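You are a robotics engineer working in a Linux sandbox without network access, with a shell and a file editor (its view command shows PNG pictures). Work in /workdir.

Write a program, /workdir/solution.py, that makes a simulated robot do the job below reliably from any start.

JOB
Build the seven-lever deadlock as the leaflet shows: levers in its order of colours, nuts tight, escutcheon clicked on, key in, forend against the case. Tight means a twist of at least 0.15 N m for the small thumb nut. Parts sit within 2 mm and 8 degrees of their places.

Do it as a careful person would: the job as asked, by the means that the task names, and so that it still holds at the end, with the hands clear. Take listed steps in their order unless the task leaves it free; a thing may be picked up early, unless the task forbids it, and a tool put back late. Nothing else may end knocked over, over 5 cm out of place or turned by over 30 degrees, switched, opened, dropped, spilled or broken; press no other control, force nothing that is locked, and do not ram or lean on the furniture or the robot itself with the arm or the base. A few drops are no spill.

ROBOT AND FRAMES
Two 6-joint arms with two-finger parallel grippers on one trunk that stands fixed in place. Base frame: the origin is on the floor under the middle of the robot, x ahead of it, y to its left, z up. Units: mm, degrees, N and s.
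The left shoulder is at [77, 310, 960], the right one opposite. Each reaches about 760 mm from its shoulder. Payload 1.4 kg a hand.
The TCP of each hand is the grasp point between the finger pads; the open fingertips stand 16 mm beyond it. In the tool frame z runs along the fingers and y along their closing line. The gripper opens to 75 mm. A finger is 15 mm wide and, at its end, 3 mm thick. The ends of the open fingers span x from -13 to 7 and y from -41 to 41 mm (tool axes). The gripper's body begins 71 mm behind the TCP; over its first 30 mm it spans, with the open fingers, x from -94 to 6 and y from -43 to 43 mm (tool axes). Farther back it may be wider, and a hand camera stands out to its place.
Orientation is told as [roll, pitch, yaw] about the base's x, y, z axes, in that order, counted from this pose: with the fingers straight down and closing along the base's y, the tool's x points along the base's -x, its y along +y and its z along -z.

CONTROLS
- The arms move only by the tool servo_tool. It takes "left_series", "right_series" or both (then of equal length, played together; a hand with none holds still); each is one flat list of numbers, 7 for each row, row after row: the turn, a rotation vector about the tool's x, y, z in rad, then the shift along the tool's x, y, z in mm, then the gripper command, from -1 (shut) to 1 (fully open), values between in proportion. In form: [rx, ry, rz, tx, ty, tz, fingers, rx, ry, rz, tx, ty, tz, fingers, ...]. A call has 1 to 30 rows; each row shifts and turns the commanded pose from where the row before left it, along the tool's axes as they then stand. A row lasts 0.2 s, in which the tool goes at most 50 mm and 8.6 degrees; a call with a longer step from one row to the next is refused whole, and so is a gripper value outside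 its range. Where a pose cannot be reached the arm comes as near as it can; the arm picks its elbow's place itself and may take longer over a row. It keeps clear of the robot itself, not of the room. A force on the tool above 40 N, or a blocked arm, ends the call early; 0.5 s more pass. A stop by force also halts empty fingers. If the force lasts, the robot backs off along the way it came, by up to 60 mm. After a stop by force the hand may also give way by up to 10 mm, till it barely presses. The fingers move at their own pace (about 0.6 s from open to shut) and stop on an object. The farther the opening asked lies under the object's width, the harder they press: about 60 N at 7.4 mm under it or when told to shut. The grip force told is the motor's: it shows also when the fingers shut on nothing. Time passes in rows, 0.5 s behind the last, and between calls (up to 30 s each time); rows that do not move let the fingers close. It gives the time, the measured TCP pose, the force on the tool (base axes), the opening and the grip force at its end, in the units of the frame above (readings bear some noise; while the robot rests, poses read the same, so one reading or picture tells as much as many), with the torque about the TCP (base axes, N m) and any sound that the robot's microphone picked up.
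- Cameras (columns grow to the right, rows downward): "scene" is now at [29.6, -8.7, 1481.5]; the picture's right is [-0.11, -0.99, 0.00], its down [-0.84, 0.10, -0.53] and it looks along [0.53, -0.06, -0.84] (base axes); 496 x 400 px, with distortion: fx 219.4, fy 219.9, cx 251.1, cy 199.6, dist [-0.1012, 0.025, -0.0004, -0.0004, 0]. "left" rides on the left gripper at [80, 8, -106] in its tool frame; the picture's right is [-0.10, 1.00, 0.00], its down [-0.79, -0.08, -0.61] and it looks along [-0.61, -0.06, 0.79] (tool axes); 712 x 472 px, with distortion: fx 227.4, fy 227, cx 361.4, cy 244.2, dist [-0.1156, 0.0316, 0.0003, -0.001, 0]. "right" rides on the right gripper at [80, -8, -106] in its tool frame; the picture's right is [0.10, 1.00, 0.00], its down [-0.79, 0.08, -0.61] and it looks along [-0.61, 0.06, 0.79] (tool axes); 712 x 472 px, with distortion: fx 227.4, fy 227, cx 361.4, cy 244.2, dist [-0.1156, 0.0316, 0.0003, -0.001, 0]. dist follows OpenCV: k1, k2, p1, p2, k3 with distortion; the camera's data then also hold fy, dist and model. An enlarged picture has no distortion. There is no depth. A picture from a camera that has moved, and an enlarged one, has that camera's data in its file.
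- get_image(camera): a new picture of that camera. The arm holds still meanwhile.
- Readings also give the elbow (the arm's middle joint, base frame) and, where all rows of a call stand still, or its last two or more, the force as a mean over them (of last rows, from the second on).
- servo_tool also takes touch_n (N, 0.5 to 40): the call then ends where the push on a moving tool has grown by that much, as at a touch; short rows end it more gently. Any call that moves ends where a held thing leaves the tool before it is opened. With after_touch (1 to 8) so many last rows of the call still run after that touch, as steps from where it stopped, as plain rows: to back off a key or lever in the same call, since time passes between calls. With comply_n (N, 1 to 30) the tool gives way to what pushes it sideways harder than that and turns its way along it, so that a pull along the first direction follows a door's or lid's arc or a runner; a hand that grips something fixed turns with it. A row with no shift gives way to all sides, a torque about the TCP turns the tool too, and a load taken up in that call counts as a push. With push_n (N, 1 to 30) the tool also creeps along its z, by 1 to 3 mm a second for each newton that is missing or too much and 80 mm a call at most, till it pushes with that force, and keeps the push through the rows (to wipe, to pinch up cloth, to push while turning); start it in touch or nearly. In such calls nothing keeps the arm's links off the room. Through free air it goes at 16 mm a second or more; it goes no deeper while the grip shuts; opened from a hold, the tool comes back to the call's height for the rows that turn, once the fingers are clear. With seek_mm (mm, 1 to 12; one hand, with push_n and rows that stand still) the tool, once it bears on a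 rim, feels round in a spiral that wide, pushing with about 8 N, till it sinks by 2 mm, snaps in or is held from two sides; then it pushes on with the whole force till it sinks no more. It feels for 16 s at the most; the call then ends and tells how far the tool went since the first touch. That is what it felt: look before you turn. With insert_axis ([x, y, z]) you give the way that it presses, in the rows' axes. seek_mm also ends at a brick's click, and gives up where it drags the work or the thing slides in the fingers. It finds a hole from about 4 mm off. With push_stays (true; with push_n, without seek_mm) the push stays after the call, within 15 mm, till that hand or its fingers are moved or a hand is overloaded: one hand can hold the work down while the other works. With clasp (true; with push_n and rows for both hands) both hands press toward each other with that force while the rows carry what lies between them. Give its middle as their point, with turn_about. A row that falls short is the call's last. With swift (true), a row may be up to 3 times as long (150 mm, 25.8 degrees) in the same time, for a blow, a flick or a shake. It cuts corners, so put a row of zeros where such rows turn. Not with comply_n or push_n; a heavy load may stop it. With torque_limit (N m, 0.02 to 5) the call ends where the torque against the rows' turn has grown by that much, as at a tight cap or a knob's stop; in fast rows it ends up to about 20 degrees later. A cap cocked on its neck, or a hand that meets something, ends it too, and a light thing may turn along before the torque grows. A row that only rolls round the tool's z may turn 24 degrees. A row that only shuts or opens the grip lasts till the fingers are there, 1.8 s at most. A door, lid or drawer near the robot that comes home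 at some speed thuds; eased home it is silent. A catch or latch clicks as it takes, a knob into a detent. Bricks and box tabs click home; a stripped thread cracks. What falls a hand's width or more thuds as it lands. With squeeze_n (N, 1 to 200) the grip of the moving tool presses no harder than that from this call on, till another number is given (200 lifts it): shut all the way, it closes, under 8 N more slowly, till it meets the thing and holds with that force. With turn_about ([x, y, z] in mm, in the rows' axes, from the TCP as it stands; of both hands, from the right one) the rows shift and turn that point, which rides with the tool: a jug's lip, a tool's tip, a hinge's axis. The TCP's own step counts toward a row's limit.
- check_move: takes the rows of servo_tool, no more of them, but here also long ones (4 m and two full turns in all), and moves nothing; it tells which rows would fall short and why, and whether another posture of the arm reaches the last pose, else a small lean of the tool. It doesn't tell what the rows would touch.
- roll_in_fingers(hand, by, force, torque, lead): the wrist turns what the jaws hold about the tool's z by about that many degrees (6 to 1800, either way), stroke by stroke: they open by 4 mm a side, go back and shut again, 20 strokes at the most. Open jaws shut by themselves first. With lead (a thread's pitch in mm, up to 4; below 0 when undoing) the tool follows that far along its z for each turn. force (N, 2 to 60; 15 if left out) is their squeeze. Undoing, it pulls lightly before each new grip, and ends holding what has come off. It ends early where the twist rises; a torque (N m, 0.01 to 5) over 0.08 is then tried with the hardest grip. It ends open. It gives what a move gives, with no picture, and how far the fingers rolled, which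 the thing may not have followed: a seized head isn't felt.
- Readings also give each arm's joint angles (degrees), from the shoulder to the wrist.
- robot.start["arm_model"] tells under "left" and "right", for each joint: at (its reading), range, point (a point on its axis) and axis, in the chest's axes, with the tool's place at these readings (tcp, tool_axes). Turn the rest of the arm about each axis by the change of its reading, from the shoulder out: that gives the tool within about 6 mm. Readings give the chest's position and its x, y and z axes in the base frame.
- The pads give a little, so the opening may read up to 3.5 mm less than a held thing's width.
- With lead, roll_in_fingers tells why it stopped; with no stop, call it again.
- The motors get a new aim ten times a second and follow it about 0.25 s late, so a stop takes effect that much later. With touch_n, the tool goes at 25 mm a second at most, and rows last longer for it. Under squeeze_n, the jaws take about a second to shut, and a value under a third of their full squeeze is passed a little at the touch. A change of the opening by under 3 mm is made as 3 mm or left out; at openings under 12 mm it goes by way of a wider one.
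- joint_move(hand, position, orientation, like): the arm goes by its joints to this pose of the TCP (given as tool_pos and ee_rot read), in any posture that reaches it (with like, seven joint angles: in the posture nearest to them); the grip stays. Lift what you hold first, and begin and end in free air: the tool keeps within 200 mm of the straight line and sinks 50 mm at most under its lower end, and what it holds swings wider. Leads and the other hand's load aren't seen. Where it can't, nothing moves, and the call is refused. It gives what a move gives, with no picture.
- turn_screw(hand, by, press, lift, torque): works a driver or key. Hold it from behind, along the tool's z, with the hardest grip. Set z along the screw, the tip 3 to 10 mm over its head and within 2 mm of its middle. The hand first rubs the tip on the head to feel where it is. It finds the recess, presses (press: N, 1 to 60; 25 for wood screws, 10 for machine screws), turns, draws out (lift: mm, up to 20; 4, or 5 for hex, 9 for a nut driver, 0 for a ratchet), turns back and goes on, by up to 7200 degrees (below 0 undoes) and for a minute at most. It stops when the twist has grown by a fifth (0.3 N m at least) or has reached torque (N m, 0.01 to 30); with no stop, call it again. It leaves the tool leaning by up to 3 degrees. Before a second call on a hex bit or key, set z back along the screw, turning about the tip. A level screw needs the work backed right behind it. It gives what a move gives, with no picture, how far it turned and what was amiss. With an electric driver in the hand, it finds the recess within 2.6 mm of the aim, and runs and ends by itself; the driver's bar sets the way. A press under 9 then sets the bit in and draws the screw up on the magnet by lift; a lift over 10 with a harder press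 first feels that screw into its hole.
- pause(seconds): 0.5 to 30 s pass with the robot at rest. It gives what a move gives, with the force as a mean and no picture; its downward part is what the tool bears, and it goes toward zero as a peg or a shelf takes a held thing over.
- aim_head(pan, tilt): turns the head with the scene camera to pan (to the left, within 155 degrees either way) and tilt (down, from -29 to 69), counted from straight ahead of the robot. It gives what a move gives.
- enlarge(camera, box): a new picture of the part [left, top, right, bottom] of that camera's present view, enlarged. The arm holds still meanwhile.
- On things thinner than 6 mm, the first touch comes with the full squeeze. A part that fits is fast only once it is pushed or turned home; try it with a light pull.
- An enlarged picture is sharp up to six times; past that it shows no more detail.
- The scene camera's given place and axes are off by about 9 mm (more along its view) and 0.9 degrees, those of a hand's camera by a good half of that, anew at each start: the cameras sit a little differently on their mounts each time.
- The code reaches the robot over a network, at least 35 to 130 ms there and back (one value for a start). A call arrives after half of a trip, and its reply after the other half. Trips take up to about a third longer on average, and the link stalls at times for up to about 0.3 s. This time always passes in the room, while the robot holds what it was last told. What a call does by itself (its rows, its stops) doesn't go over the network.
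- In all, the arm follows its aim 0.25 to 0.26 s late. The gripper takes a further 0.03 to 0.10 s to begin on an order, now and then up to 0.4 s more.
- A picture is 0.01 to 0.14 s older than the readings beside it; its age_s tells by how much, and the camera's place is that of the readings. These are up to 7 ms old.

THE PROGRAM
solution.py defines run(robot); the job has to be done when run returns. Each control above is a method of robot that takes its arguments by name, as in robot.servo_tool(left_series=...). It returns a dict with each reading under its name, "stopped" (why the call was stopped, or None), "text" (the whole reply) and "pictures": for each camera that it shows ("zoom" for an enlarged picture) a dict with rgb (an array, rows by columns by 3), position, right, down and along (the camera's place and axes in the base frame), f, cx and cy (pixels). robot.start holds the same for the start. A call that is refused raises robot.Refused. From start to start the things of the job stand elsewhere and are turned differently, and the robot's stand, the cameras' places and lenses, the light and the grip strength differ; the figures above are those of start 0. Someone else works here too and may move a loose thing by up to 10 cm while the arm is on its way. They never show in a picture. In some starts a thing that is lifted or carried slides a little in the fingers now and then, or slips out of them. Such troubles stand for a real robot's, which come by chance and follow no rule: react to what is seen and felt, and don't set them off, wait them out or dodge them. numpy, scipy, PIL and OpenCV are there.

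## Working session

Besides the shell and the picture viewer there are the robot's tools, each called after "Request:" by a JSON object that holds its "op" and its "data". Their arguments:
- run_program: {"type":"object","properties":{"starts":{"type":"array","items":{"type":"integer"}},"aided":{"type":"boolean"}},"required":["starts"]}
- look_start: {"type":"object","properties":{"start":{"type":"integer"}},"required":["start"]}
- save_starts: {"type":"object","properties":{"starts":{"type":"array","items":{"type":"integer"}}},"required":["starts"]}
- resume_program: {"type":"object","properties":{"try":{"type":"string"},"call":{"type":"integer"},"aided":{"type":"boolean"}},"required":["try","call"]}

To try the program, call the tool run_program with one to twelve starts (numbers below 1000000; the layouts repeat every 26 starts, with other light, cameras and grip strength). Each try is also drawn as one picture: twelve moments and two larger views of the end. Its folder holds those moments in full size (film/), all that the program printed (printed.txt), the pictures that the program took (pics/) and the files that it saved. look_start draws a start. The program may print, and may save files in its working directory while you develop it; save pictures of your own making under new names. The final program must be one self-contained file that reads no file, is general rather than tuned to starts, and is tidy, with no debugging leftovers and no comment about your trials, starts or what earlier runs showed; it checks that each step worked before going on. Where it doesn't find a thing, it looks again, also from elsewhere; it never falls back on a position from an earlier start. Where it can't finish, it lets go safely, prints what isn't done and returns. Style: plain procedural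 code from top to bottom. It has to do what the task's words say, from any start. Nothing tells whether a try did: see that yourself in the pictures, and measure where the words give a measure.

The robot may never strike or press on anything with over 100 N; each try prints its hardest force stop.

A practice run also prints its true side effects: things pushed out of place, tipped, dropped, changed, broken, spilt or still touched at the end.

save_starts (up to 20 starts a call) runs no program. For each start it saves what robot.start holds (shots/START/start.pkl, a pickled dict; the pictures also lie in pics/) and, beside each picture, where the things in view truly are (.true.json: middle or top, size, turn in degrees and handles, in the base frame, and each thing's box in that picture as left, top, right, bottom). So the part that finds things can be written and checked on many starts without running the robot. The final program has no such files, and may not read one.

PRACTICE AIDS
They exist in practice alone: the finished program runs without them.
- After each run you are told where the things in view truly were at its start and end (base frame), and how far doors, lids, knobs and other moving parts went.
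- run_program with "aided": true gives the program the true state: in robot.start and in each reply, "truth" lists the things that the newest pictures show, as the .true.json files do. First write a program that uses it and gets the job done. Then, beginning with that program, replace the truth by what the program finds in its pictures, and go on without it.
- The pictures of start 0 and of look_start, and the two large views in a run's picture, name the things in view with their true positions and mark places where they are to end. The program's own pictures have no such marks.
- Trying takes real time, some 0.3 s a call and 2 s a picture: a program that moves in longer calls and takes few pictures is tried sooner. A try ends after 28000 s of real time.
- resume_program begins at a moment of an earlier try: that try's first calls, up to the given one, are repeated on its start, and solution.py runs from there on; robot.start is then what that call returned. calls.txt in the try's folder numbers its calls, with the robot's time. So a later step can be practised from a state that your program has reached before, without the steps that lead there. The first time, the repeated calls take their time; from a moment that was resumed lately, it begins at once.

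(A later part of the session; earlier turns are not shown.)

```bash
cd /workdir/dev && cat kin.py shape.py see.py
```

```text
import cv2
import numpy as np
from scipy.spatial.transform import Rotation

# ---------------------------------------------------------------- poses
FINGERS_DOWN = np.diag([-1.0, 1.0, -1.0])


def pose(p=(0, 0, 0), R=None):
    T = np.eye(4)
    T[:3, 3] = p
    if R is not None:
        T[:3, :3] = R
    return T


def rot(v):
    """Rotation matrix of a rotation vector in degrees."""
    return cv2.Rodrigues(np.radians(np.array(v, float)))[0]


def rotvec(R):
    return np.degrees(Rotation.from_matrix(R).as_rotvec())


def flat(x=0.0, y=0.0, z=0.0, yaw=0.0):
    return pose((x, y, z), rot((0, 0, yaw)))


def inv(T):
    return pose(-T[:3, :3].T @ T[:3, 3], T[:3, :3].T)


def apply(T, pts):
    return np.asarray(pts, float) @ T[:3, :3].T + T[:3, 3]


def yaw_of(T):
    return np.degrees(np.arctan2(T[1, 0], T[0, 0]))


def tilt_of(T):
    return np.degrees(np.arccos(np.clip(T[2, 2], -1, 1)))


def wrap(a):
    return (a + 180.0) % 360.0 - 180.0


def gap(A, B):
    """Distance in mm and angle in degrees between two poses."""
    return np.linalg.norm(A[:3, 3] - B[:3, 3]), np.linalg.norm(rotvec(A[:3, :3].T @ B[:3, :3]))


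def blend(A, B, s):
    return pose(A[:3, 3] + s * (B[:3, 3] - A[:3, 3]), A[:3, :3] @ rot(s * rotvec(A[:3, :3].T @ B[:3, :3])))


def shifted(T, d):
    return pose(T[:3, 3] + np.asarray(d, float), T[:3, :3])


# ---------------------------------------------------------------- arm kinematics
SIGN = {"left": 1.0, "right": -1.0}
Q_LOW = np.array([-148.0, -88, 22, -88, 2, -118])
Q_HIGH = np.array([173.0, 118, 175, 88, 178, 118])
SHOULDER_Z = 960.0
UPPER, FORE, FORE_BEND = 264.0, np.hypot(60, 245), np.degrees(np.arctan2(60, 245))
WRIST, HAND_Z, HAND_X = 74.0, 166.3, 44.0


def links(side, q):
    """Elbow, wrist joint, wrist centre and tool pose for the six joint angles."""
    s = SIGN[side]
    R = rot((0, 0, -s * q[0]))
    p = np.array([60.0, 300 * s, SHOULDER_Z]) + R @ (20, 0, 0)
    elbow = p + R @ rot((0, q[1], 0)) @ (0, 0, UPPER)
    joint = elbow + R @ rot((0, q[1] + q[2], 0)) @ (-60, 0, 245)
    R = R @ rot((0, q[1] + q[2] + q[3], 0))
    centre = joint + R @ (0, 0, WRIST)
    R = R @ rot((-s * q[4], 0, 0)) @ rot((0, q[5], 0)) @ rot((90 * s, 0, 0))
    return elbow, joint, centre, pose(centre + R @ (HAND_X, 0, HAND_Z), R)


def forward(side, q):
    return links(side, q)[3]


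def inverse(side, T):
    """Joint angles (elbow up) for a tool pose, and the least room left to a joint's end in degrees."""
    s = SIGN[side]
    R = T[:3, :3]
    w = T[:3, 3] - R @ (HAND_X, 0, HAND_Z) - (60.0, 300 * s, SHOULDER_Z)
    a = np.arctan2(w[1], w[0])
    c, n = np.cos(a), np.sin(a)
    L = np.array([[c, n, 0], [-n, c, 0], [0, 0, 1]]) @ R
    pitch = np.arctan2(L[0, 2], L[2, 2]) % (2 * np.pi)
    r = np.hypot(w[0], w[1]) - 20 - WRIST * np.sin(pitch)
    h = w[2] - WRIST * np.cos(pitch)
    k = (r * r + h * h - UPPER ** 2 - FORE ** 2) / (2 * UPPER * FORE)
    bend = np.arccos(np.clip(k, -1, 1))
    q1 = np.arctan2(r, h) - np.arctan2(FORE * np.sin(bend), UPPER + FORE * np.cos(bend))
    c, n = np.cos(pitch), np.sin(pitch)
    M = np.array([[c, 0, -n], [0, 1, 0], [n, 0, c]]) @ L
    q4 = np.arctan2(M[2, 2], -s * M[1, 2])
    q5 = np.arctan2(s * M[0, 1], M[0, 0])
    q = np.degrees([-s * a, q1, bend, pitch - q1 - bend, q4, q5]) + (0, 0, FORE_BEND, -FORE_BEND, 0, 0)
    room = min((q - Q_LOW).min(), (Q_HIGH - q).min(), np.degrees(bend) - 12 if k < 1 else -12 - 100 * (k - 1))
    return q, room


def read_pose(reply, side):
    R = Rotation.from_euler("xyz", reply[side + "_ee_rot"], degrees=True).as_matrix()
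    return pose(reply[side + "_tool_pos"], R @ FINGERS_DOWN)


def tool_pose(p, yaw=0.0, lean=0.0):
    """Fingers down, turned by yaw about the vertical, then leaned about their closing line."""
    return pose(p, rot((0, 0, yaw)) @ FINGERS_DOWN @ rot((0, lean, 0)))


def jacobian(side, q):
    """Shift (mm) and turn (rad) of the tool, in base axes, for each radian of each joint."""
    T = forward(side, q)
    steps = [forward(side, q + 0.01 * e) for e in np.eye(6)]
    return np.array([np.r_[S[:3, 3] - T[:3, 3], np.radians(rotvec(S[:3, :3] @ T[:3, :3].T))] for S in steps]).T / np.radians(0.01)
import numpy as np
from kin import *

# ---------------------------------------------------------------- solid shapes
# A shape is a dict: "quads" (its faces, for hiding), "ends" (its edges), "sides" (the two face normals at each edge).


def circle(x, y, d, n=24, turn=0.0):
    a = np.radians(turn) + np.arange(n) * 2 * np.pi / n
    return np.stack([x + d / 2 * np.cos(a), y + d / 2 * np.sin(a)], 1)


def rect(x0, x1, y0, y1, r=0.0):
    if not r:
        return np.array([(x0, y0), (x1, y0), (x1, y1), (x0, y1)], float)
    mids = ((x0 + r, y0 + r), (x1 - r, y0 + r), (x1 - r, y1 - r), (x0 + r, y1 - r))
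    return np.concatenate([circle(x, y, 2 * r, 16, 180 + 90 * k)[:5] for k, (x, y) in enumerate(mids)])


def keyhole(y, d, width, end):
    """Outline of a keyhole: round at y, its slot reaching down to end."""
    a = np.arcsin(width / d)
    t = np.linspace(a, 2 * np.pi - a, 19) - np.pi / 2
    return np.vstack([np.stack([d / 2 * np.cos(t), y + d / 2 * np.sin(t)], 1), [(-width / 2, end), (width / 2, end)]])


def cap(rings, z, up):
    """Cuts a flat face with holes into trapezoids."""
    a = np.concatenate(rings).astype(float)
    b = np.concatenate([np.roll(r, -1, 0) for r in rings])
    xs = np.unique(np.round(a[:, 0], 3))
    quads = []
    for x0, x1 in zip(xs[:-1], xs[1:]):
        k = (a[:, 0] > (x0 + x1) / 2) != (b[:, 0] > (x0 + x1) / 2)
        y = a[k, 1:] + (np.array([x0, x1]) - a[k, :1]) * (b[k, 1:] - a[k, 1:]) / (b[k, :1] - a[k, :1])
        y = y[np.argsort(y.sum(1))]
        for lo, hi in zip(y[0::2], y[1::2]):
            quads.append([(x0, lo[0], z), (x1, lo[1], z), (x1, hi[1] + 1e-4, z), (x0, hi[0] + 1e-4, z)][::up])
    return np.array(quads).reshape(-1, 4, 3)


def loft(levels, holes=(), foot=True):
    """A solid through the (height, outline) levels, with straight holes; foot: whether its lowest rim shows as an edge."""
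    quads, ends, sides = [], [], []
    (z0, lowest), (z1, highest) = levels[0], levels[-1]
    for k, rings in enumerate([levels] + [[(z0, h), (z1, h)] for h in holes]):
        p = np.asarray(rings[0][1], float)
        way = 1 if (np.sum(p[:, 0] * np.roll(p[:, 1], -1) - p[:, 1] * np.roll(p[:, 0], -1)) > 0) == (k == 0) else -1
        rings = [np.c_[np.asarray(r, float)[::way], np.full(len(r), z)] for z, r in rings]
        below = np.tile((0.0, 0.0, -1.0), (len(p), 1))
        for i, a in enumerate(rings):
            n = np.tile((0.0, 0.0, 1.0), (len(p), 1))
            if i + 1 < len(rings):
                b = rings[i + 1]
                n = np.cross(np.roll(b, -1, 0) - a, b - np.roll(a, -1, 0))
                n /= np.linalg.norm(n, axis=1, keepdims=True)
                quads.append(np.stack([a, np.roll(a, -1, 0), np.roll(b, -1, 0), b], 1))
                ends.append(np.stack([a, b], 1))
                sides.append(np.stack([n, np.roll(n, 1, 0)], 1))
            if i or foot:
                ends.append(np.stack([a, np.roll(a, -1, 0)], 1))
                sides.append(np.stack([n, below], 1))
            below = n
    quads += [cap([lowest, *holes], z0, -1), cap([highest, *holes], z1, 1)]
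    return {"quads": np.concatenate(quads), "ends": np.concatenate(ends), "sides": np.concatenate(sides)}


def solid(outline, z0, z1, holes=(), foot=True):
    return loft([(z0, outline), (z1, outline)], holes, foot)


def block(x0, x1, y0, y1, z0, z1, foot=True):
    return solid(rect(x0, x1, y0, y1), z0, z1, foot=foot)


def pin(x, y, d, z0, z1, tip, taper):
    return loft([(z0, circle(x, y, d)), (z1 - taper, circle(x, y, d)), (z1, circle(x, y, tip))])


def cushion(x0, x1, y0, y1, z0, z1, r):
    """A block with rounded edges."""
    steps = ((z0, 0), (z1 - r, 0), (z1 - 0.5 * r, 0.134 * r), (z1 - 0.134 * r, 0.5 * r), (z1, 0.95 * r))
    return loft([(z, rect(x0 + e, x1 - e, y0 + e, y1 - e, r - e)) for z, e in steps])


def join(*shapes):
    return {k: np.concatenate([s[k] for s in shapes]) for k in ("quads", "ends", "sides")}


def placed(shape, T):
    return {"quads": apply(T, shape["quads"]), "ends": apply(T, shape["ends"]), "sides": shape["sides"] @ T[:3, :3].T}


def plain(shape):
    """The shape as something that only hides what is behind it."""
    return {"quads": shape["quads"], "ends": shape["ends"][:0], "sides": shape["sides"][:0]}
import cv2
import numpy as np
from kin import *
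from shape import *

# ---------------------------------------------------------------- fitting shapes to pictures
# A view is an enlarged picture with its pinhole data, its edge gradients and the camera's pose as read.


def gradients(tone, sigma):
    """The colour gradients' products xx, xy and yy, in units of the picture's noise."""
    g = cv2.GaussianBlur(tone, (0, 0), sigma)
    gx, gy = (cv2.Sobel(g, cv2.CV_32F, i, 1 - i, ksize=3, scale=sigma / 8) for i in (1, 0))
    tensor = np.stack([np.einsum("ijk,ijk->ij", a, b) for a, b in ((gx, gx), (gx, gy), (gy, gy))], 2)
    noise = np.sqrt(np.median(tensor[::3, ::3, 0] + tensor[::3, ::3, 2]))
    return tensor / np.float32(0.008 + 2 * noise) ** 2


def camera_pose(pic):
    u, _, vt = np.linalg.svd(np.stack([pic["right"], pic["down"], pic["along"]], 1))
    return pose(pic["position"], u @ vt)


def make_view(pic):
    tone = np.log(pic["rgb"].astype(np.float32) + 25.0)
    return {"rgb": pic["rgb"], "tone": tone, "fine": gradients(tone, 1.0), "coarse": gradients(tone, 1.8),
            "f": pic["f"], "c": np.array([pic["cx"], pic["cy"]]), "size": np.array(tone.shape[1::-1]), "pose": camera_pose(pic)}


def pixels(view, P):
    return P[..., :2] / np.maximum(P[..., 2:], 1e-3) * view["f"] + view["c"]


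def hidden(P, quads, slack=0.3):
    """Which of the points (camera frame) lie behind one of the faces."""
    n = np.cross(quads[:, 2] - quads[:, 0], quads[:, 3] - quads[:, 1])
    d = np.einsum("ij,ij->i", n, quads[:, 0])
    uv = quads[..., :2] / np.maximum(quads[..., 2:], 1e-3)
    at = P[:, :2] / P[:, 2:]
    keep = (d < 0) & (uv.max(1) > at.min(0)).all(1) & (uv.min(1) < at.max(0)).all(1)
    quads, n, d = quads[keep], n[keep], d[keep]
    walls = np.cross(quads, np.roll(quads, -1, 1))
    near = P * (1 - slack / np.linalg.norm(P, axis=1, keepdims=True))
    i, j = np.nonzero((P @ walls[:, 0].T <= 0) & (P @ walls[:, 2].T <= 0))
    hit = (np.einsum("ikj,ij->ik", walls[j][:, 1::2], P[i]) <= 0).all(1) & (np.einsum("ij,ij->i", near[i], n[j]) < d[j])
    out = np.zeros(len(P), bool)
    out[i[hit]] = True
    return out


def outline(view, shape, T, screens=None, step=4.0, margin=3.0):
    """Points along the shape's edges that show in the view: edge numbers and fractions along them."""
    ends, sides = apply(T, shape["ends"]), shape["sides"] @ T[:3, :3].T
    ray = ends.mean(1)
    facing = -np.einsum("ijk,ik->ij", sides, ray / np.linalg.norm(ray, axis=1, keepdims=True))
    sharp = np.einsum("ij,ij->i", sides[:, 0], sides[:, 1]) < shape.get("crease", 0.8)
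    shown = (facing.max(1) > 0) & (sharp | (facing.min(1) <= 0)) & (ends[..., 2].min(1) > 15)
    length = np.linalg.norm(np.diff(pixels(view, ends), axis=1)[:, 0], axis=1) * shown
    total = np.cumsum(length)
    at = np.arange(step / 2, total[-1], step)
    edge = np.searchsorted(total, at)
    part = 1 - (total[edge] - at) / length[edge]
    P = ends[edge, 0] + part[:, None] * (ends[edge, 1] - ends[edge, 0])
    uv = pixels(view, P)
    keep = ((uv > margin) & (uv < view["size"] - 1 - margin)).all(1)
    edge, part, P = edge[keep], part[keep], P[keep]
    if len(P):
        quads = apply(T, shape["quads"])
        keep = ~hidden(P, quads if screens is None else np.concatenate([quads, screens]))
        edge, part = edge[keep], part[keep]
    return edge, part


def edge_points(shape, edge, part):
    a, b = shape["ends"][edge, 0], shape["ends"][edge, 1]
    return a + part[:, None] * (b - a), (b - a) / np.linalg.norm(b - a, axis=1, keepdims=True)


def project_edges(view, T, X, along):
    """Camera points, pixels and picture normals of edge points."""
    P = apply(T, X)
    uv = pixels(view, P)
    t = pixels(view, P + 0.05 * along @ T[:3, :3].T) - uv
    t /= np.maximum(np.linalg.norm(t, axis=1, keepdims=True), 1e-9)
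    return P, uv, np.stack([-t[:, 1], t[:, 0]], 1)


def across(tensor, nx, ny):
    """Strength of the picture's edges that run square to the normal."""
    return np.sqrt(np.maximum((tensor[..., 0] - tensor[..., 2]) * (nx * nx - ny * ny) + 4 * tensor[..., 1] * nx * ny, 0))


def nearest_edges(view, uv, n, reach):
    """For each point, the offset along its normal to the likeliest edge, and that edge's weight."""
    s = np.arange(-np.ceil(2.5 * reach) - 1, np.ceil(2.5 * reach) + 1.5)
    at = (uv[:, None] + s[None, :, None] * n[:, None]).astype(np.float32)
    e = across(cv2.remap(view["coarse" if reach > 3 else "fine"], at[..., 0], at[..., 1], cv2.INTER_LINEAR), n[:, :1], n[:, 1:])
    left, mid, right = e[:, :-2], e[:, 1:-1], e[:, 2:]
    off = s[1:-1] + np.clip(0.5 * (left - right) / np.minimum(left - 2 * mid + right, -1e-6), -0.5, 0.5)
    weight = mid ** 2 / (mid ** 2 + 2.0) * ((mid > left) & (mid >= right) & (mid > 0.5)) * np.exp(-0.5 * (off / reach) ** 2)
    best = weight.argmax(1)[:, None]
    return np.take_along_axis(off, best, 1)[:, 0], np.take_along_axis(weight, best, 1)[:, 0]


def edge_jacobian(view, T, P, n, centre):
    """Change of each point's offset with a turn (degrees, about centre) and a shift of the shape, in its own axes."""
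    g = np.c_[n, -np.einsum("ij,ij->i", n, P[:, :2] / P[:, 2:])] * view["f"] / P[:, 2:] @ T[:3, :3]
    return np.c_[np.radians(np.cross(apply(inv(T), P) - centre, g)), g]


def refine(view, shape, T, prior, spread, screens=None, reaches=(6, 4, 2.5, 1.5, 1.0)):
    """Moves the shape's pose T (camera frame) onto the picture's edges.

    spread: how far it may be from prior, as turns about and shifts along the shape's axes.
    Gives the pose and the share of its outline that was found.
    """
    centre = (shape["ends"].min((0, 1)) + shape["ends"].max((0, 1))) / 2
    stiff = 1 / np.asarray(spread, float) ** 2
    score = 0.0
    for k, reach in enumerate(reaches):
        if k % 2 == 0:
            X, along = edge_points(shape, *outline(view, shape, T, screens))
        if len(X) < 20:
            return T, 0.0
        for _ in range(3):
            P, uv, n = project_edges(view, T, X, along)
            off, w = nearest_edges(view, uv, n, reach)
            J = edge_jacobian(view, T, P, n, centre)
            score = w.mean()
            w = w / (12 * reach ** 2)
            D = inv(T) @ prior
            pull = np.r_[rotvec(D[:3, :3]), apply(D, centre) - centre]
            d = np.linalg.solve(J.T @ (J * w[:, None]) + np.diag(stiff), J.T @ (w * off) + stiff * pull)
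            R = rot(d[:3])
            T = T @ pose(centre - R @ centre + d[3:], R)
    return T, score


def plane_edges(view, F, half, cell):
    """For 12 directions, how well an edge shows at each cell of the picture laid onto the xy plane of F."""
    K = np.array([[view["f"], 0, view["c"][0]], [0, view["f"], view["c"][1]], [0, 0, 1]])
    H = K @ F[:3, [0, 1, 3]] @ np.array([[cell / 2, 0, -half[0] * cell], [0, cell / 2, -half[1] * cell], [0, 0, 1]])
    size, flags = (4 * int(half[0]) + 2, 4 * int(half[1]) + 2), cv2.WARP_INVERSE_MAP | cv2.INTER_LINEAR
    tensor = gradients(cv2.warpPerspective(view["tone"], H, size, flags=flags, borderMode=cv2.BORDER_REFLECT), 1.0)
    tensor *= cv2.warpPerspective(np.ones(view["tone"].shape[:2], np.float32), H, size, flags=flags)[..., None]
    maps = []
    for a in np.arange(12) * np.pi / 12:
        e = across(tensor, np.float32(np.cos(a)), np.float32(np.sin(a))) ** 2
        e = cv2.dilate(e / (e + 3), np.ones((3, 3), np.uint8))[::2, ::2]
        maps.append(e - 0.6 * cv2.blur(e, (9, 9)))
    return maps


def scan(view, shape, guess, radius, turn, screens=None, count=3):
    """The likeliest poses of a shape that is slid in its xy plane by up to radius and turned in it by up to turn."""
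    X, _ = edge_points(shape, *outline(view, shape, guess, screens, margin=-1e4))
    if len(X) < 12:
        return []
    F = guess @ flat(z=np.median(X[:, 2]))
    eye = inv(F)[:3, 3]
    cell = 2.8 * F[2, 3] / view["f"]
    step = np.degrees(2.5 * cell / np.linalg.norm(X[:, :2], axis=1).max())
    n = int(np.ceil(turn / step - 0.5))
    yaws = np.arange(-n, n + 1) * turn / (n + 0.5)
    patterns = []
    for yaw in yaws:
        T = guess @ flat(yaw=yaw)
        X, along = edge_points(shape, *outline(view, shape, T, screens, step=6.0, margin=-1e4))
        a, b = (apply(inv(F) @ T, p) - eye for p in (X, X + 0.05 * along))
        a, b = (eye[:2] - p[:, :2] * eye[2] / p[:, 2:] for p in (a, b))
        way = np.round(np.arctan2(b[:, 0] - a[:, 0], a[:, 1] - b[:, 1]) / np.pi * 12).astype(int) % 12
        patterns.append(np.c_[way, np.clip(np.round(a / cell), -400, 400).astype(int)])
    r = np.ceil(np.ones(2) * radius / cell).astype(int)
    pad = np.abs(np.concatenate(patterns)[:, 1:]).max(0)
    maps = plane_edges(view, F, r + pad, cell)
    found = []
    for yaw, pattern in zip(yaws, patterns):
        total = np.zeros(2 * r[::-1] + 1, np.float32)
        for k, u, v in pattern + (0, *pad):
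            total += maps[k][v:v + 2 * r[1] + 1, u:u + 2 * r[0] + 1]
        for _ in range(count):
            _, top, _, (u, v) = cv2.minMaxLoc(total)
            found.append((top / max(len(pattern), 1), u, v, yaw))
            total[max(v - 3, 0):v + 4, max(u - 3, 0):u + 4] = -1e9
    best = []
    for _, u, v, yaw in sorted(found, reverse=True):
        if len(best) < count and all(max(abs(u - a), abs(v - b)) > 3 or abs(wrap(yaw - c)) > 2.5 * step for a, b, c in best):
            best.append((u, v, yaw))
    return [guess @ flat((u - r[0]) * cell, (v - r[1]) * cell, 0, yaw) for u, v, yaw in best]


def search(view, shape, guess, radius, turn, spread, screens=None, count=3):
    """The best fit of the shape near the guess, and its score."""
    fits = [refine(view, shape, T, T, spread, screens) for T in scan(view, shape, guess, radius, turn, screens, count)]
    return max(fits, key=lambda fit: fit[1], default=(guess, 0.0))
```

```bash
cd /workdir/dev && cat plan.py look.py
```

```text
from act import *

# ---------------------------------------------------------------- room for the hands
CELL = 0.5
MAP_LOW, MAP_SIZE = np.array([0.0, -750.0]), np.array([2000, 3000])
PARK = {"left": tool_pose((250, 470, 980)), "right": tool_pose((250, -470, 980))}


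def surface(quads, step):
    """Points spread over faces."""
    points = []
    for a, b, c, d in quads:
        n, m = (int(max(np.linalg.norm(p), np.linalg.norm(q)) / step) + 2 for p, q in ((b - a, c - d), (d - a, c - b)))
        u, v = (g.reshape(-1, 1) for g in np.meshgrid(np.linspace(0, 1, n), np.linspace(0, 1, m)))
        points.append((a + u * (b - a)) * (1 - v) + (d + u * (c - d)) * v)
    return np.unique(np.concatenate(points).round(1), axis=0)


FINGER_POINTS = surface(SHAPES["finger"]["quads"], 2.0)
FINGER_POINTS[:, 0] -= 2.0 * (FINGER_POINTS[:, 0] < -6)
BODY_POINTS = surface(join(block(-94, 6, -43, 43, -101, -71), block(-94, 6, -50, 50, -250, -101), block(6, 105, -32, 32, -140, -88))["quads"], 12.0)


def of_kind(*kinds):
    return [thing for thing in S.things if thing.kind in kinds]


def looks(thing):
    """The thing with its stand as a camera sees it: the cover hides nothing."""
    shape = {**thing.shape, "quads": thing.shape["quads"][:0]} if thing.kind == "cover" else thing.shape
    return shape if thing.stand is None else join(shape, thing.stand)


def height_maps(without=None):
    """The heights of all that stands on the top, in tenths of a mm: as they are, and widened by 2.5 and 10 mm."""
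    shapes = [ROBOT, *S.stands, *[placed(t.stand, t.pose) for t in S.things if t.stand is not None]]
    shapes += [placed(t.shape, t.pose) for t in S.things if t is not without and t is not S.held]
    quads = np.concatenate([shape["quads"] for shape in shapes])
    quads = quads[np.cross(quads[:, 2] - quads[:, 0], quads[:, 3] - quads[:, 1])[:, 2] > 1e-3]
    top = np.zeros(MAP_SIZE[::-1], np.uint16)
    for quad in quads[np.argsort(quads[..., 2].max(1))]:
        cv2.fillConvexPoly(top, np.int32((quad[:, :2] - MAP_LOW) / CELL * 8), max(10 * (quad[:, 2].max() - TABLE), 0), shift=3)
    return {"tight": top, "near": cv2.dilate(top, np.ones((11, 11), np.uint8)), "wide": cv2.dilate(top, np.ones((41, 41), np.uint8))}


def headroom(top, points):
    """How far the points could be lowered before one of them meets something."""
    i = np.clip(np.round((points[:, :2] - MAP_LOW) / CELL).astype(int), 0, MAP_SIZE - 1)
    return (points[:, 2] - TABLE - top[i[:, 1], i[:, 0]] / 10).min()


def hand_room(maps, T, opening, margin):
    """How far the hand could be lowered from T before it meets something."""
    finger = FINGER_POINTS + (0, opening / 2, 0)
    both = apply(T, np.concatenate([finger, finger * (1, -1, 1)]))
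    return min(headroom(maps[margin], both), headroom(maps["wide"], apply(T, BODY_POINTS)) - 5)


def travel(side, T, margin=12.0):
    """Takes the hand, and what it holds, to T by the lowest way that clears everything; the other arm makes room first."""
    arm = S.arms[side]
    if S.working not in (side, None):
        park()
    S.working, arm.offset = side, arm.usual
    maps, opening = height_maps(), max(arm.opening, S.now[side + "_opening"])
    load = np.zeros((1, 3)) if S.held is None else apply(S.in_hand, surface(S.held.shape["quads"], 8.0))
    for _ in range(3):
        if arm.lost:
            arm.lost = False
            glide(side, line(side, hand(side), shifted(hand(side), (0, 0, 15)), 8))
            anchor(side)
        start = hand(side)
        for height in TABLE + np.arange(20, 320, 15):
            A, B = (shifted(P, (0, 0, max(height - P[2, 3], 0))) for P in (start, T))
            a, b = (np.clip(inverse(side, P)[0], Q_LOW + 4, Q_HIGH - 4) for P in (A, B))
            mm, degrees = gap(A, B)
            way = [a + s * (b - a) for s in eased(int(max(mm / 24, degrees / 4.5, abs(b - a).max() / 5)) + 2)]
            poses = [forward(side, a + s * (b - a)) for s in np.linspace(0, 1, 2 * len(way))]
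            if all(min(hand_room(maps, P, opening, "wide"), headroom(maps["wide"], apply(P, load))) > margin for P in poses):
                break
        up, down = (line(side, P, Q, 14) if gap(P, Q)[0] > 1 else [] for P, Q in ((start, poses[0]), (poses[-1], T)))
        if glide(side, up + way + down):
            return
    raise Stuck(f"the {side} arm is stopped on its way")


def park():
    if S.working:
        travel(S.working, PARK[S.working], 25)
    S.working = None
from scipy.optimize import least_squares, linear_sum_assignment
from plan import *

# ---------------------------------------------------------------- finding things
# A thing has a kind, a pose, a shape, and a stand (a shape in its frame) while it rests on one.
TOP = flat(500, -10, TABLE)
TOP_HALF = (330, 570)
KIT = {"case": 1, "key": 1, "forend": 1, "cover": 1, "slide": 1, "lever": 7, "guide": 1, "escutcheon": 1, "nut": 2}


def stitch(pics, f):
    """Joins enlarged pictures of one camera into one."""
    low = np.min([-np.array([p["cx"], p["cy"]]) / p["f"] for p in pics], 0) * f
    high = np.max([(np.array(p["rgb"].shape[1::-1]) - (p["cx"], p["cy"])) / p["f"] for p in pics], 0) * f
    size = tuple(int(n) for n in high - low)
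    total, weight = np.zeros((*size[::-1], 3), np.float32), np.zeros(size[::-1], np.float32)
    for p in pics:
        k = f / p["f"]
        M = np.array([[k, 0, -k * p["cx"] - low[0]], [0, k, -k * p["cy"] - low[1]]])
        fade = np.outer(*[np.minimum(np.arange(n), np.arange(n)[::-1]).clip(0, 20) for n in p["rgb"].shape[:2]])
        fade = cv2.warpAffine(fade.astype(np.float32), M, size) + 1e-4
        total += fade[..., None] * cv2.warpAffine(p["rgb"], M, size, flags=cv2.INTER_CUBIC, borderMode=cv2.BORDER_REPLICATE)
        weight += fade
    return {**pics[0], "rgb": (total / weight[..., None]).round().astype(np.uint8), "f": f, "cx": -low[0], "cy": -low[1]}


def top_view():
    """The whole work top in one sharp view from the scene camera."""
    lens = S.lenses["scene"]
    rim = apply(TOP, [(x * TOP_HALF[0], y * TOP_HALF[1], z) for x in (-1, 1) for y in (-1, 0, 1) for z in (0, 40)])
    uv = np.clip(lens_pixels("scene", apply(inv(S.head), rim)), 0, lens["size"])
    tile = lens["size"] * max(lens["f"] / 1250, 1 / 6)
    low, high = uv.min(0), uv.max(0) - tile
    xs, ys = (np.linspace(a, b, int(np.ceil((b - a) / t / 0.92)) + 1) for a, b, t in zip(low, high, tile))
    pics = [enlarge("scene", np.array([x, y]), np.array([x, y]) + tile) for y in ys for x in xs]
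    return {**make_view(stitch(pics, 1300.0)), "pose": S.head, "name": "scene"}


def lay_flat(C, thing, T, z):
    """The level pose at height z that shows to the camera at C as T (camera frame) does."""
    W = C @ T
    mid = corners(looks(thing), np.eye(4)).mean(0) * (thing.kind != "leaflet")
    origin, seen = C[:3, 3], apply(W, mid)
    level = pose(R=W[:3, :3]) if thing.kind == "leaflet" else flat(yaw=yaw_of(W))
    return shifted(level, origin + (seen - origin) * (z + mid[2] - origin[2]) / (seen[2] - origin[2]) - apply(level, mid))


def face_colour(view, T, spots):
    """The median log colour at spots of a face with pose T (camera frame)."""
    uv = np.clip(np.round(pixels(view, apply(T, spots))).astype(int), 0, view["size"] - 1)
    return np.log(np.median(view["rgb"][uv[:, 1], uv[:, 0]], 0) + 8.0)


def lever_colour(view, T):
    return face_colour(view, T, [(x, y, LEVER) for x in (-16, -12, -8, -4, 0, 24, 27) for y in (-5, -2, 2, 5)])


def colour_gaps(some, others):
    d = np.array(some)[:, None] - np.array(others)
    light = d.mean(2, keepdims=True)
    return ((d - light) ** 2).sum(2) + 0.2 * light[..., 0] ** 2


def overlap(a, b):
    """Whether two things would take the same room on the top."""
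    hulls = [cv2.convexHull(corners(t.shape, t.pose)[:, :2].astype(np.float32)) for t in (a, b)]
    return cv2.intersectConvexConvex(*hulls)[0] > 0.25 * min(cv2.contourArea(h) for h in hulls)


def sightings(view, kind, on_stand, centre, half, count):
    """Things of a kind that may be in the view, within half of centre, each with its score."""
    height, stand = STANDS[kind] if on_stand else (0.0, None)
    C = inv(view["pose"])
    yaw, turn = {"case": (-90, 30), "nut": (0, 0)}.get(kind, (0, 180))
    mark = placed(MARKS[kind], flat(yaw=yaw))
    found = []
    for guess in scan(view, mark, C @ flat(*centre[:2], TABLE + height), half, turn, count=count):
        thing = SimpleNamespace(kind=kind, shape=SHAPES[kind], stand=stand, built=kind == "case", sure=False)
        guess = guess @ flat(yaw=yaw)
        T, thing.score = search(view, looks(thing), guess, 4, 0, (0.7, 0.7, 3, 5, 5, 6), apply(C, ROBOT["quads"]), 1)
        thing.seen, thing.pose = T, lay_flat(view["pose"], thing, T, TABLE + height)
        found.append(thing)
    return found


def pick_out(view, found, count, known):
    """The best of the sightings that are neither hidden by known things nor in their place."""
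    chosen = []
    for thing in sorted(found, key=lambda t: -t.score):
        if len(chosen) == count or thing.score < 0.5:
            break
        middle = apply(thing.seen, corners(thing.shape, np.eye(4)).mean(0, keepdims=True))
        behind = thing.kind != "case" and hidden(middle, screens(view, known + chosen))[0]
        if not behind and not any(overlap(thing, other) for other in known + chosen if other.kind != "leaflet"):
            chosen.append(thing)
    return chosen


def screens(view, things, side=None):
    """The faces of the things, and of that hand's fingers, in the view's frame."""
    quads = [ROBOT["quads"]] + [apply(t.pose, looks(t)["quads"]) for t in things]
    if side:
        quads.append(apply(hand(side), fingers(S.now[side + "_opening"])["quads"]))
    return apply(inv(view["pose"]), np.concatenate(quads))


def survey():
    """Finds the leaflet, the case and all parts."""
    view = top_view()
    for kind, count in KIT.items():
        found = sightings(view, kind, kind in STANDS, TOP[:3, 3], TOP_HALF, 10 + 3 * count)
        S.things += pick_out(view, found, count, S.things)
    for lever in of_kind("lever"):
        lever.colour = lever_colour(view, lever.seen)
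    return view


def find_sheet(view):
    """The pose (camera frame) and score of the bright four-cornered sheet that has the leaflet's panels."""
    grey = cv2.GaussianBlur(view["rgb"].min(2), (0, 0), 0.7)
    K = np.array([[view["f"], 0, view["c"][0]], [0, view["f"], view["c"][1]], [0, 0, 1]])
    fits = [(np.eye(4), 0.0)]
    for level in range(60, 250, 8):
        for contour in cv2.findContours(np.uint8(grey > level), cv2.RETR_EXTERNAL, cv2.CHAIN_APPROX_SIMPLE)[0]:
            hull = cv2.convexHull(contour, clockwise=True)
            quad = cv2.approxPolyDP(hull, 0.02 * cv2.arcLength(hull, True), True)[:, 0].astype(float)
            if len(quad) == 4 and cv2.contourArea(hull) > 0.04 * view["f"] ** 2:
                quad = np.roll(quad, -np.argmax(quad[:, 1] - quad[:, 0]), 0)
                _, turn, shift = cv2.solvePnP(np.c_[SHEET, np.zeros(4)], quad, K, None, flags=cv2.SOLVEPNP_SQPNP)
                T = pose(shift.ravel(), rot(np.degrees(turn.ravel())))
                fits.append(refine(view, SHAPES["leaflet"], T, T, (5, 5, 5, 20, 20, 30), reaches=(3, 2, 1.5, 1)))
    return max(fits, key=lambda fit: fit[1])


def read_leaflet():
    """Finds the leaflet, and gives the colours that it shows for the seven levers, first to last."""
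    region = [(x, y, z) for x in (450, 1050) for y in (-480, 480) for z in (TABLE, TABLE + 320)]
    for least in (0.3, 0.5):
        view = look("scene", np.array(region))
        T, score = find_sheet(view)
        if score < least:
            return None
        region = corners(SHAPES["leaflet"], view["pose"] @ T, 25)
    leaflet = SimpleNamespace(kind="leaflet", shape=SHAPES["leaflet"], stand=None, built=False, seen=T)
    leaflet.pose = lay_flat(view["pose"], leaflet, T, TABLE)
    S.things.append(leaflet)
    lever = np.array([(32.5 + k, 51.5 - 0.33 * k + d, 0) for k in range(-4, 3) for d in (-1, 0, 1)])
    return [face_colour(view, T, lever + (PANEL_X + PANEL_W * (k % 6), PANEL_Y + PANEL_H * (2 - k // 6), 0)) for k in range(2, 9)]


def find_fingers(side):
    """Finds where the hand's camera sits, from its picture of the fingers."""
    arm = S.arms[side]
    poses = []
    for opening in (75, 45):
        shape = fingers(set_jaws(side, opening))
        view = look(side, apply(hand(side), [(x, y, z) for x in (-35, 15) for y in (-58, 58) for z in (-25, 25)]))
        fits = [search(view, shape, inv(arm.mount) @ flat(z=z), 9, 0, (0.4, 0.4, 0.4, 4, 4, 4)) for z in (-5, 0, 5)]
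        poses.append(max(fits, key=lambda fit: fit[1]))
    if min(score for _, score in poses) < 0.4:
        return False
    arm.mount = inv(blend(poses[0][0], poses[1][0], 0.5))
    return True


def viewpoints(side, point, maps, distance=100.0):
    """Joint angles at which the hand's camera has the point in view from well above."""
    found = []
    for yaw in range(-120, 121, 20):
        for lean in (0, -20, -40):
            T = tool_pose(point, yaw, lean) @ flat(-15 + 0.7 * lean, 0, -distance)
            q, room = inverse(side, T)
            if room > 8 and hand_room(maps, T, 75, "wide") > 35:
                found.append(q)
    return found


def adjust(sights, mounts, head):
    """Fits the joints' offsets, the cameras' poses and the landmarks' places to all sights of the landmarks."""
    marks = list({id(thing): thing for _, _, thing, _ in sights}.values())
    start = [t.pose for t in marks]

    def unpack(x):
        for k, (side, arm) in enumerate(S.arms.items()):
            arm.offset = arm.usual = x[9 * k:9 * k + 6]
            arm.mount = pose(R=rot(x[9 * k + 6:9 * k + 9])) @ mounts[side]
        S.head = head @ pose(x[21:24], rot(x[18:21]))
        for thing, T, (dx, dy, yaw) in zip(marks, start, x[24:].reshape(-1, 3)):
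            thing.pose = T @ flat(dx, dy, 0, yaw)

    def errors(x):
        unpack(x)
        out = [x[:24] / np.r_[np.tile([0.7] + [1.5] * 5 + [0.4] * 3, 2), [0.6] * 3, 5, 5, 9]]
        for name, q, thing, seen in sights:
            C = S.head if name == "scene" else forward(name, q + S.arms[name].offset) @ S.arms[name].mount
            a, b = (corners(looks(thing), T) for T in (seen, inv(C) @ thing.pose))
            miss = (a[:, :2] / a[:, 2:] - b[:, :2] / b[:, 2:]) * a[:, 2].mean() / 1.5
            out.append(miss.ravel() / (1 + (miss ** 2).mean() / 4) ** 0.25)
        return np.concatenate(out)

    fit = least_squares(errors, np.zeros(24 + 3 * len(marks)), method="lm")
    return errors(fit.x)


def calibrate(view):
    """Looks at the case and some parts with each hand, to learn where the hands and the scene camera truly are."""
    case = of_kind("case")[0]
    mounts, head = {side: arm.mount for side, arm in S.arms.items()}, S.head
    sights = [("scene", None, case, case.seen)]
    for side in S.arms:
        maps, visited, tour = height_maps(), [], []
        options = viewpoints(side, apply(case.pose, (0, 0, 40)), maps)
        for _ in range(min(3, len(options))):
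            spacing = [min([np.linalg.norm(q - v) for v in visited], default=-abs(q[5])) for q in options]
            visited.append(options[int(np.argmax(spacing))])
            tour.append((case, visited[-1]))
        parts = [(t, viewpoints(side, t.pose[:3, 3], maps)) for t in of_kind("lever", "key", "slide") if t.pose[1, 3] * SIGN[side] > -100]
        parts = [(t, min(options, key=lambda q: abs(q[5]))) for t, options in parts if options]
        for _ in range(min(2, len(parts))):
            tour.append(max(parts, key=lambda part: min([gap(part[0].pose, t.pose)[0] for t, _ in tour], default=0)))
        for thing, q in tour:
            travel(side, forward(side, q), 30)
            known = sum(name == side for name, *_ in sights)
            radius = (45, 25, 20, 20, 20)[known]
            view = look(side, corners(looks(thing), thing.pose, (radius, radius, 0)))
            hide = screens(view, [], side)
            tilts = [(0, 0, 0)] + [(a, b, 0) for a in (-3, 3) for b in (-3, 3)] * (known == 0)
            fits = [search(view, looks(thing), inv(view["pose"]) @ thing.pose @ pose(R=rot(tilt)), radius, 7, (2, 2, 3, 8, 8, 8), hide) for tilt in tilts]
            seen, score = max(fits, key=lambda fit: fit[1])
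            if score > 0.5:
                if thing is not case:
                    sights.append(("scene", None, thing, thing.seen))
                sights.append((side, read_joints(side), thing, seen))
                adjust(sights, mounts, head)
        if sum(name == side for name, *_ in sights) < 2:
            raise Stuck(f"the {side} hand's camera does not find the case")
    for thing in S.things:
        if thing is not case:
            thing.pose = lay_flat(S.head, thing, thing.seen, thing.pose[2, 3])
    return sights


def near(point, without=None):
    return [t for t in S.things if t is not without and t is not S.held and np.linalg.norm(t.pose[:2, 3] - point[:2]) < 170]


def place_hand(side, T):
    """Takes it that the hand truly is at T."""
    S.arms[side].offset = inverse(side, T)[0] - read_joints(side)


def locate(side, thing, radius=9.0, turn=10.0):
    """Measures a loose thing's pose with a hand's camera; False where it is not there."""
    view = look(side, corners(looks(thing), thing.pose, (radius + 3, radius + 3, 0)))
    C, hide, spread = inv(view["pose"]), screens(view, near(thing.pose[:3, 3], thing), side), (0.5, 0.5, 4, 6, 6, 1.5)
    halves = (0, 180) if not thing.sure and thing.kind in ("guide", "escutcheon", "forend", "cover") else (0,)
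    fits = [search(view, looks(thing), C @ thing.pose @ flat(yaw=yaw), radius, turn * (thing.kind != "nut"), spread, hide) for yaw in halves]
    T, score = max(fits, key=lambda fit: fit[1])
    note("locate", thing, [f[1] for f in fits], inv(thing.pose) @ view["pose"] @ T)
    if score < 0.45:
        return False
    if thing.kind == "lever" and not thing.sure:
        shapes = [lever_shape(cut) for cut in range(len(BELLIES))]
        (T, _), thing.shape = max(((refine(view, s, T, T, spread, hide, (2.5, 1.5, 1)), s) for s in shapes), key=lambda fit: fit[0][1])
    W, z = view["pose"] @ T, thing.pose[2, 3]
    place_hand(side, shifted(hand(side), (0, 0, z - W[2, 3])))
    thing.pose, thing.sure = flat(W[0, 3], W[1, 3], z, yaw_of(W)), True
    return True


def lock_shape(without=None):
    """The case with all that is built into it, in the case's frame."""
    frame = inv(of_kind("case")[0].pose)
    return join(*[placed(looks(t), frame @ t.pose) for t in S.things if t.built and t is not without])


def look_at_lock(side):
    """Finds where the hand truly is from a picture of the lock; gives the view, or None where the lock does not show."""
    case = of_kind("case")[0]
    points = corners(SHAPES["case"], case.pose, (4, -8, 0))
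    if S.held:
        points = np.vstack([points, corners(S.held.shape, hand(side) @ S.in_hand, 6)])
    view = look(side, points)
    hide = screens(view, [t for t in near(case.pose[:3, 3]) if not t.built], side)
    if S.held:
        hide = np.concatenate([hide, apply(inv(S.arms[side].mount) @ S.in_hand, looks(S.held)["quads"])])
    guess, shape, spread = inv(view["pose"]) @ case.pose, lock_shape(), (0.3, 0.3, 0.6, 4, 4, 3)
    T, score = max(refine(view, shape, guess, guess, spread, hide), search(view, shape, guess, 6, 0, spread, hide, 1), key=lambda fit: fit[1])
    note("lock", score, inv(guess) @ T)
    if score < 0.4:
        return None
    view["pose"] = case.pose @ inv(T)
    place_hand(side, view["pose"] @ inv(S.arms[side].mount))
    return view


def find_in_hand(side, view):
    """Measures how the held thing sits in the fingers; False where it does not show there."""
    mount, thing = S.arms[side].mount, S.held
    hide, guess = screens(view, near(hand(side)[:3, 3]), side), inv(mount) @ S.in_hand
    spread = (1.5, 1.5, 1.5 if thing.kind != "nut" else 0.01, 2, 2, 2)
    T, score = refine(view, looks(thing), guess, guess, spread, hide)
    other, better = search(view, looks(thing), guess, 4, 4 * (thing.kind != "nut"), spread, hide, 2)
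    if better > score + 0.03:
        T, score = other, better
    note("in hand", thing, score, inv(guess) @ T)
    if score < 0.35:
        return False
    S.in_hand = mount @ T
    return True
```

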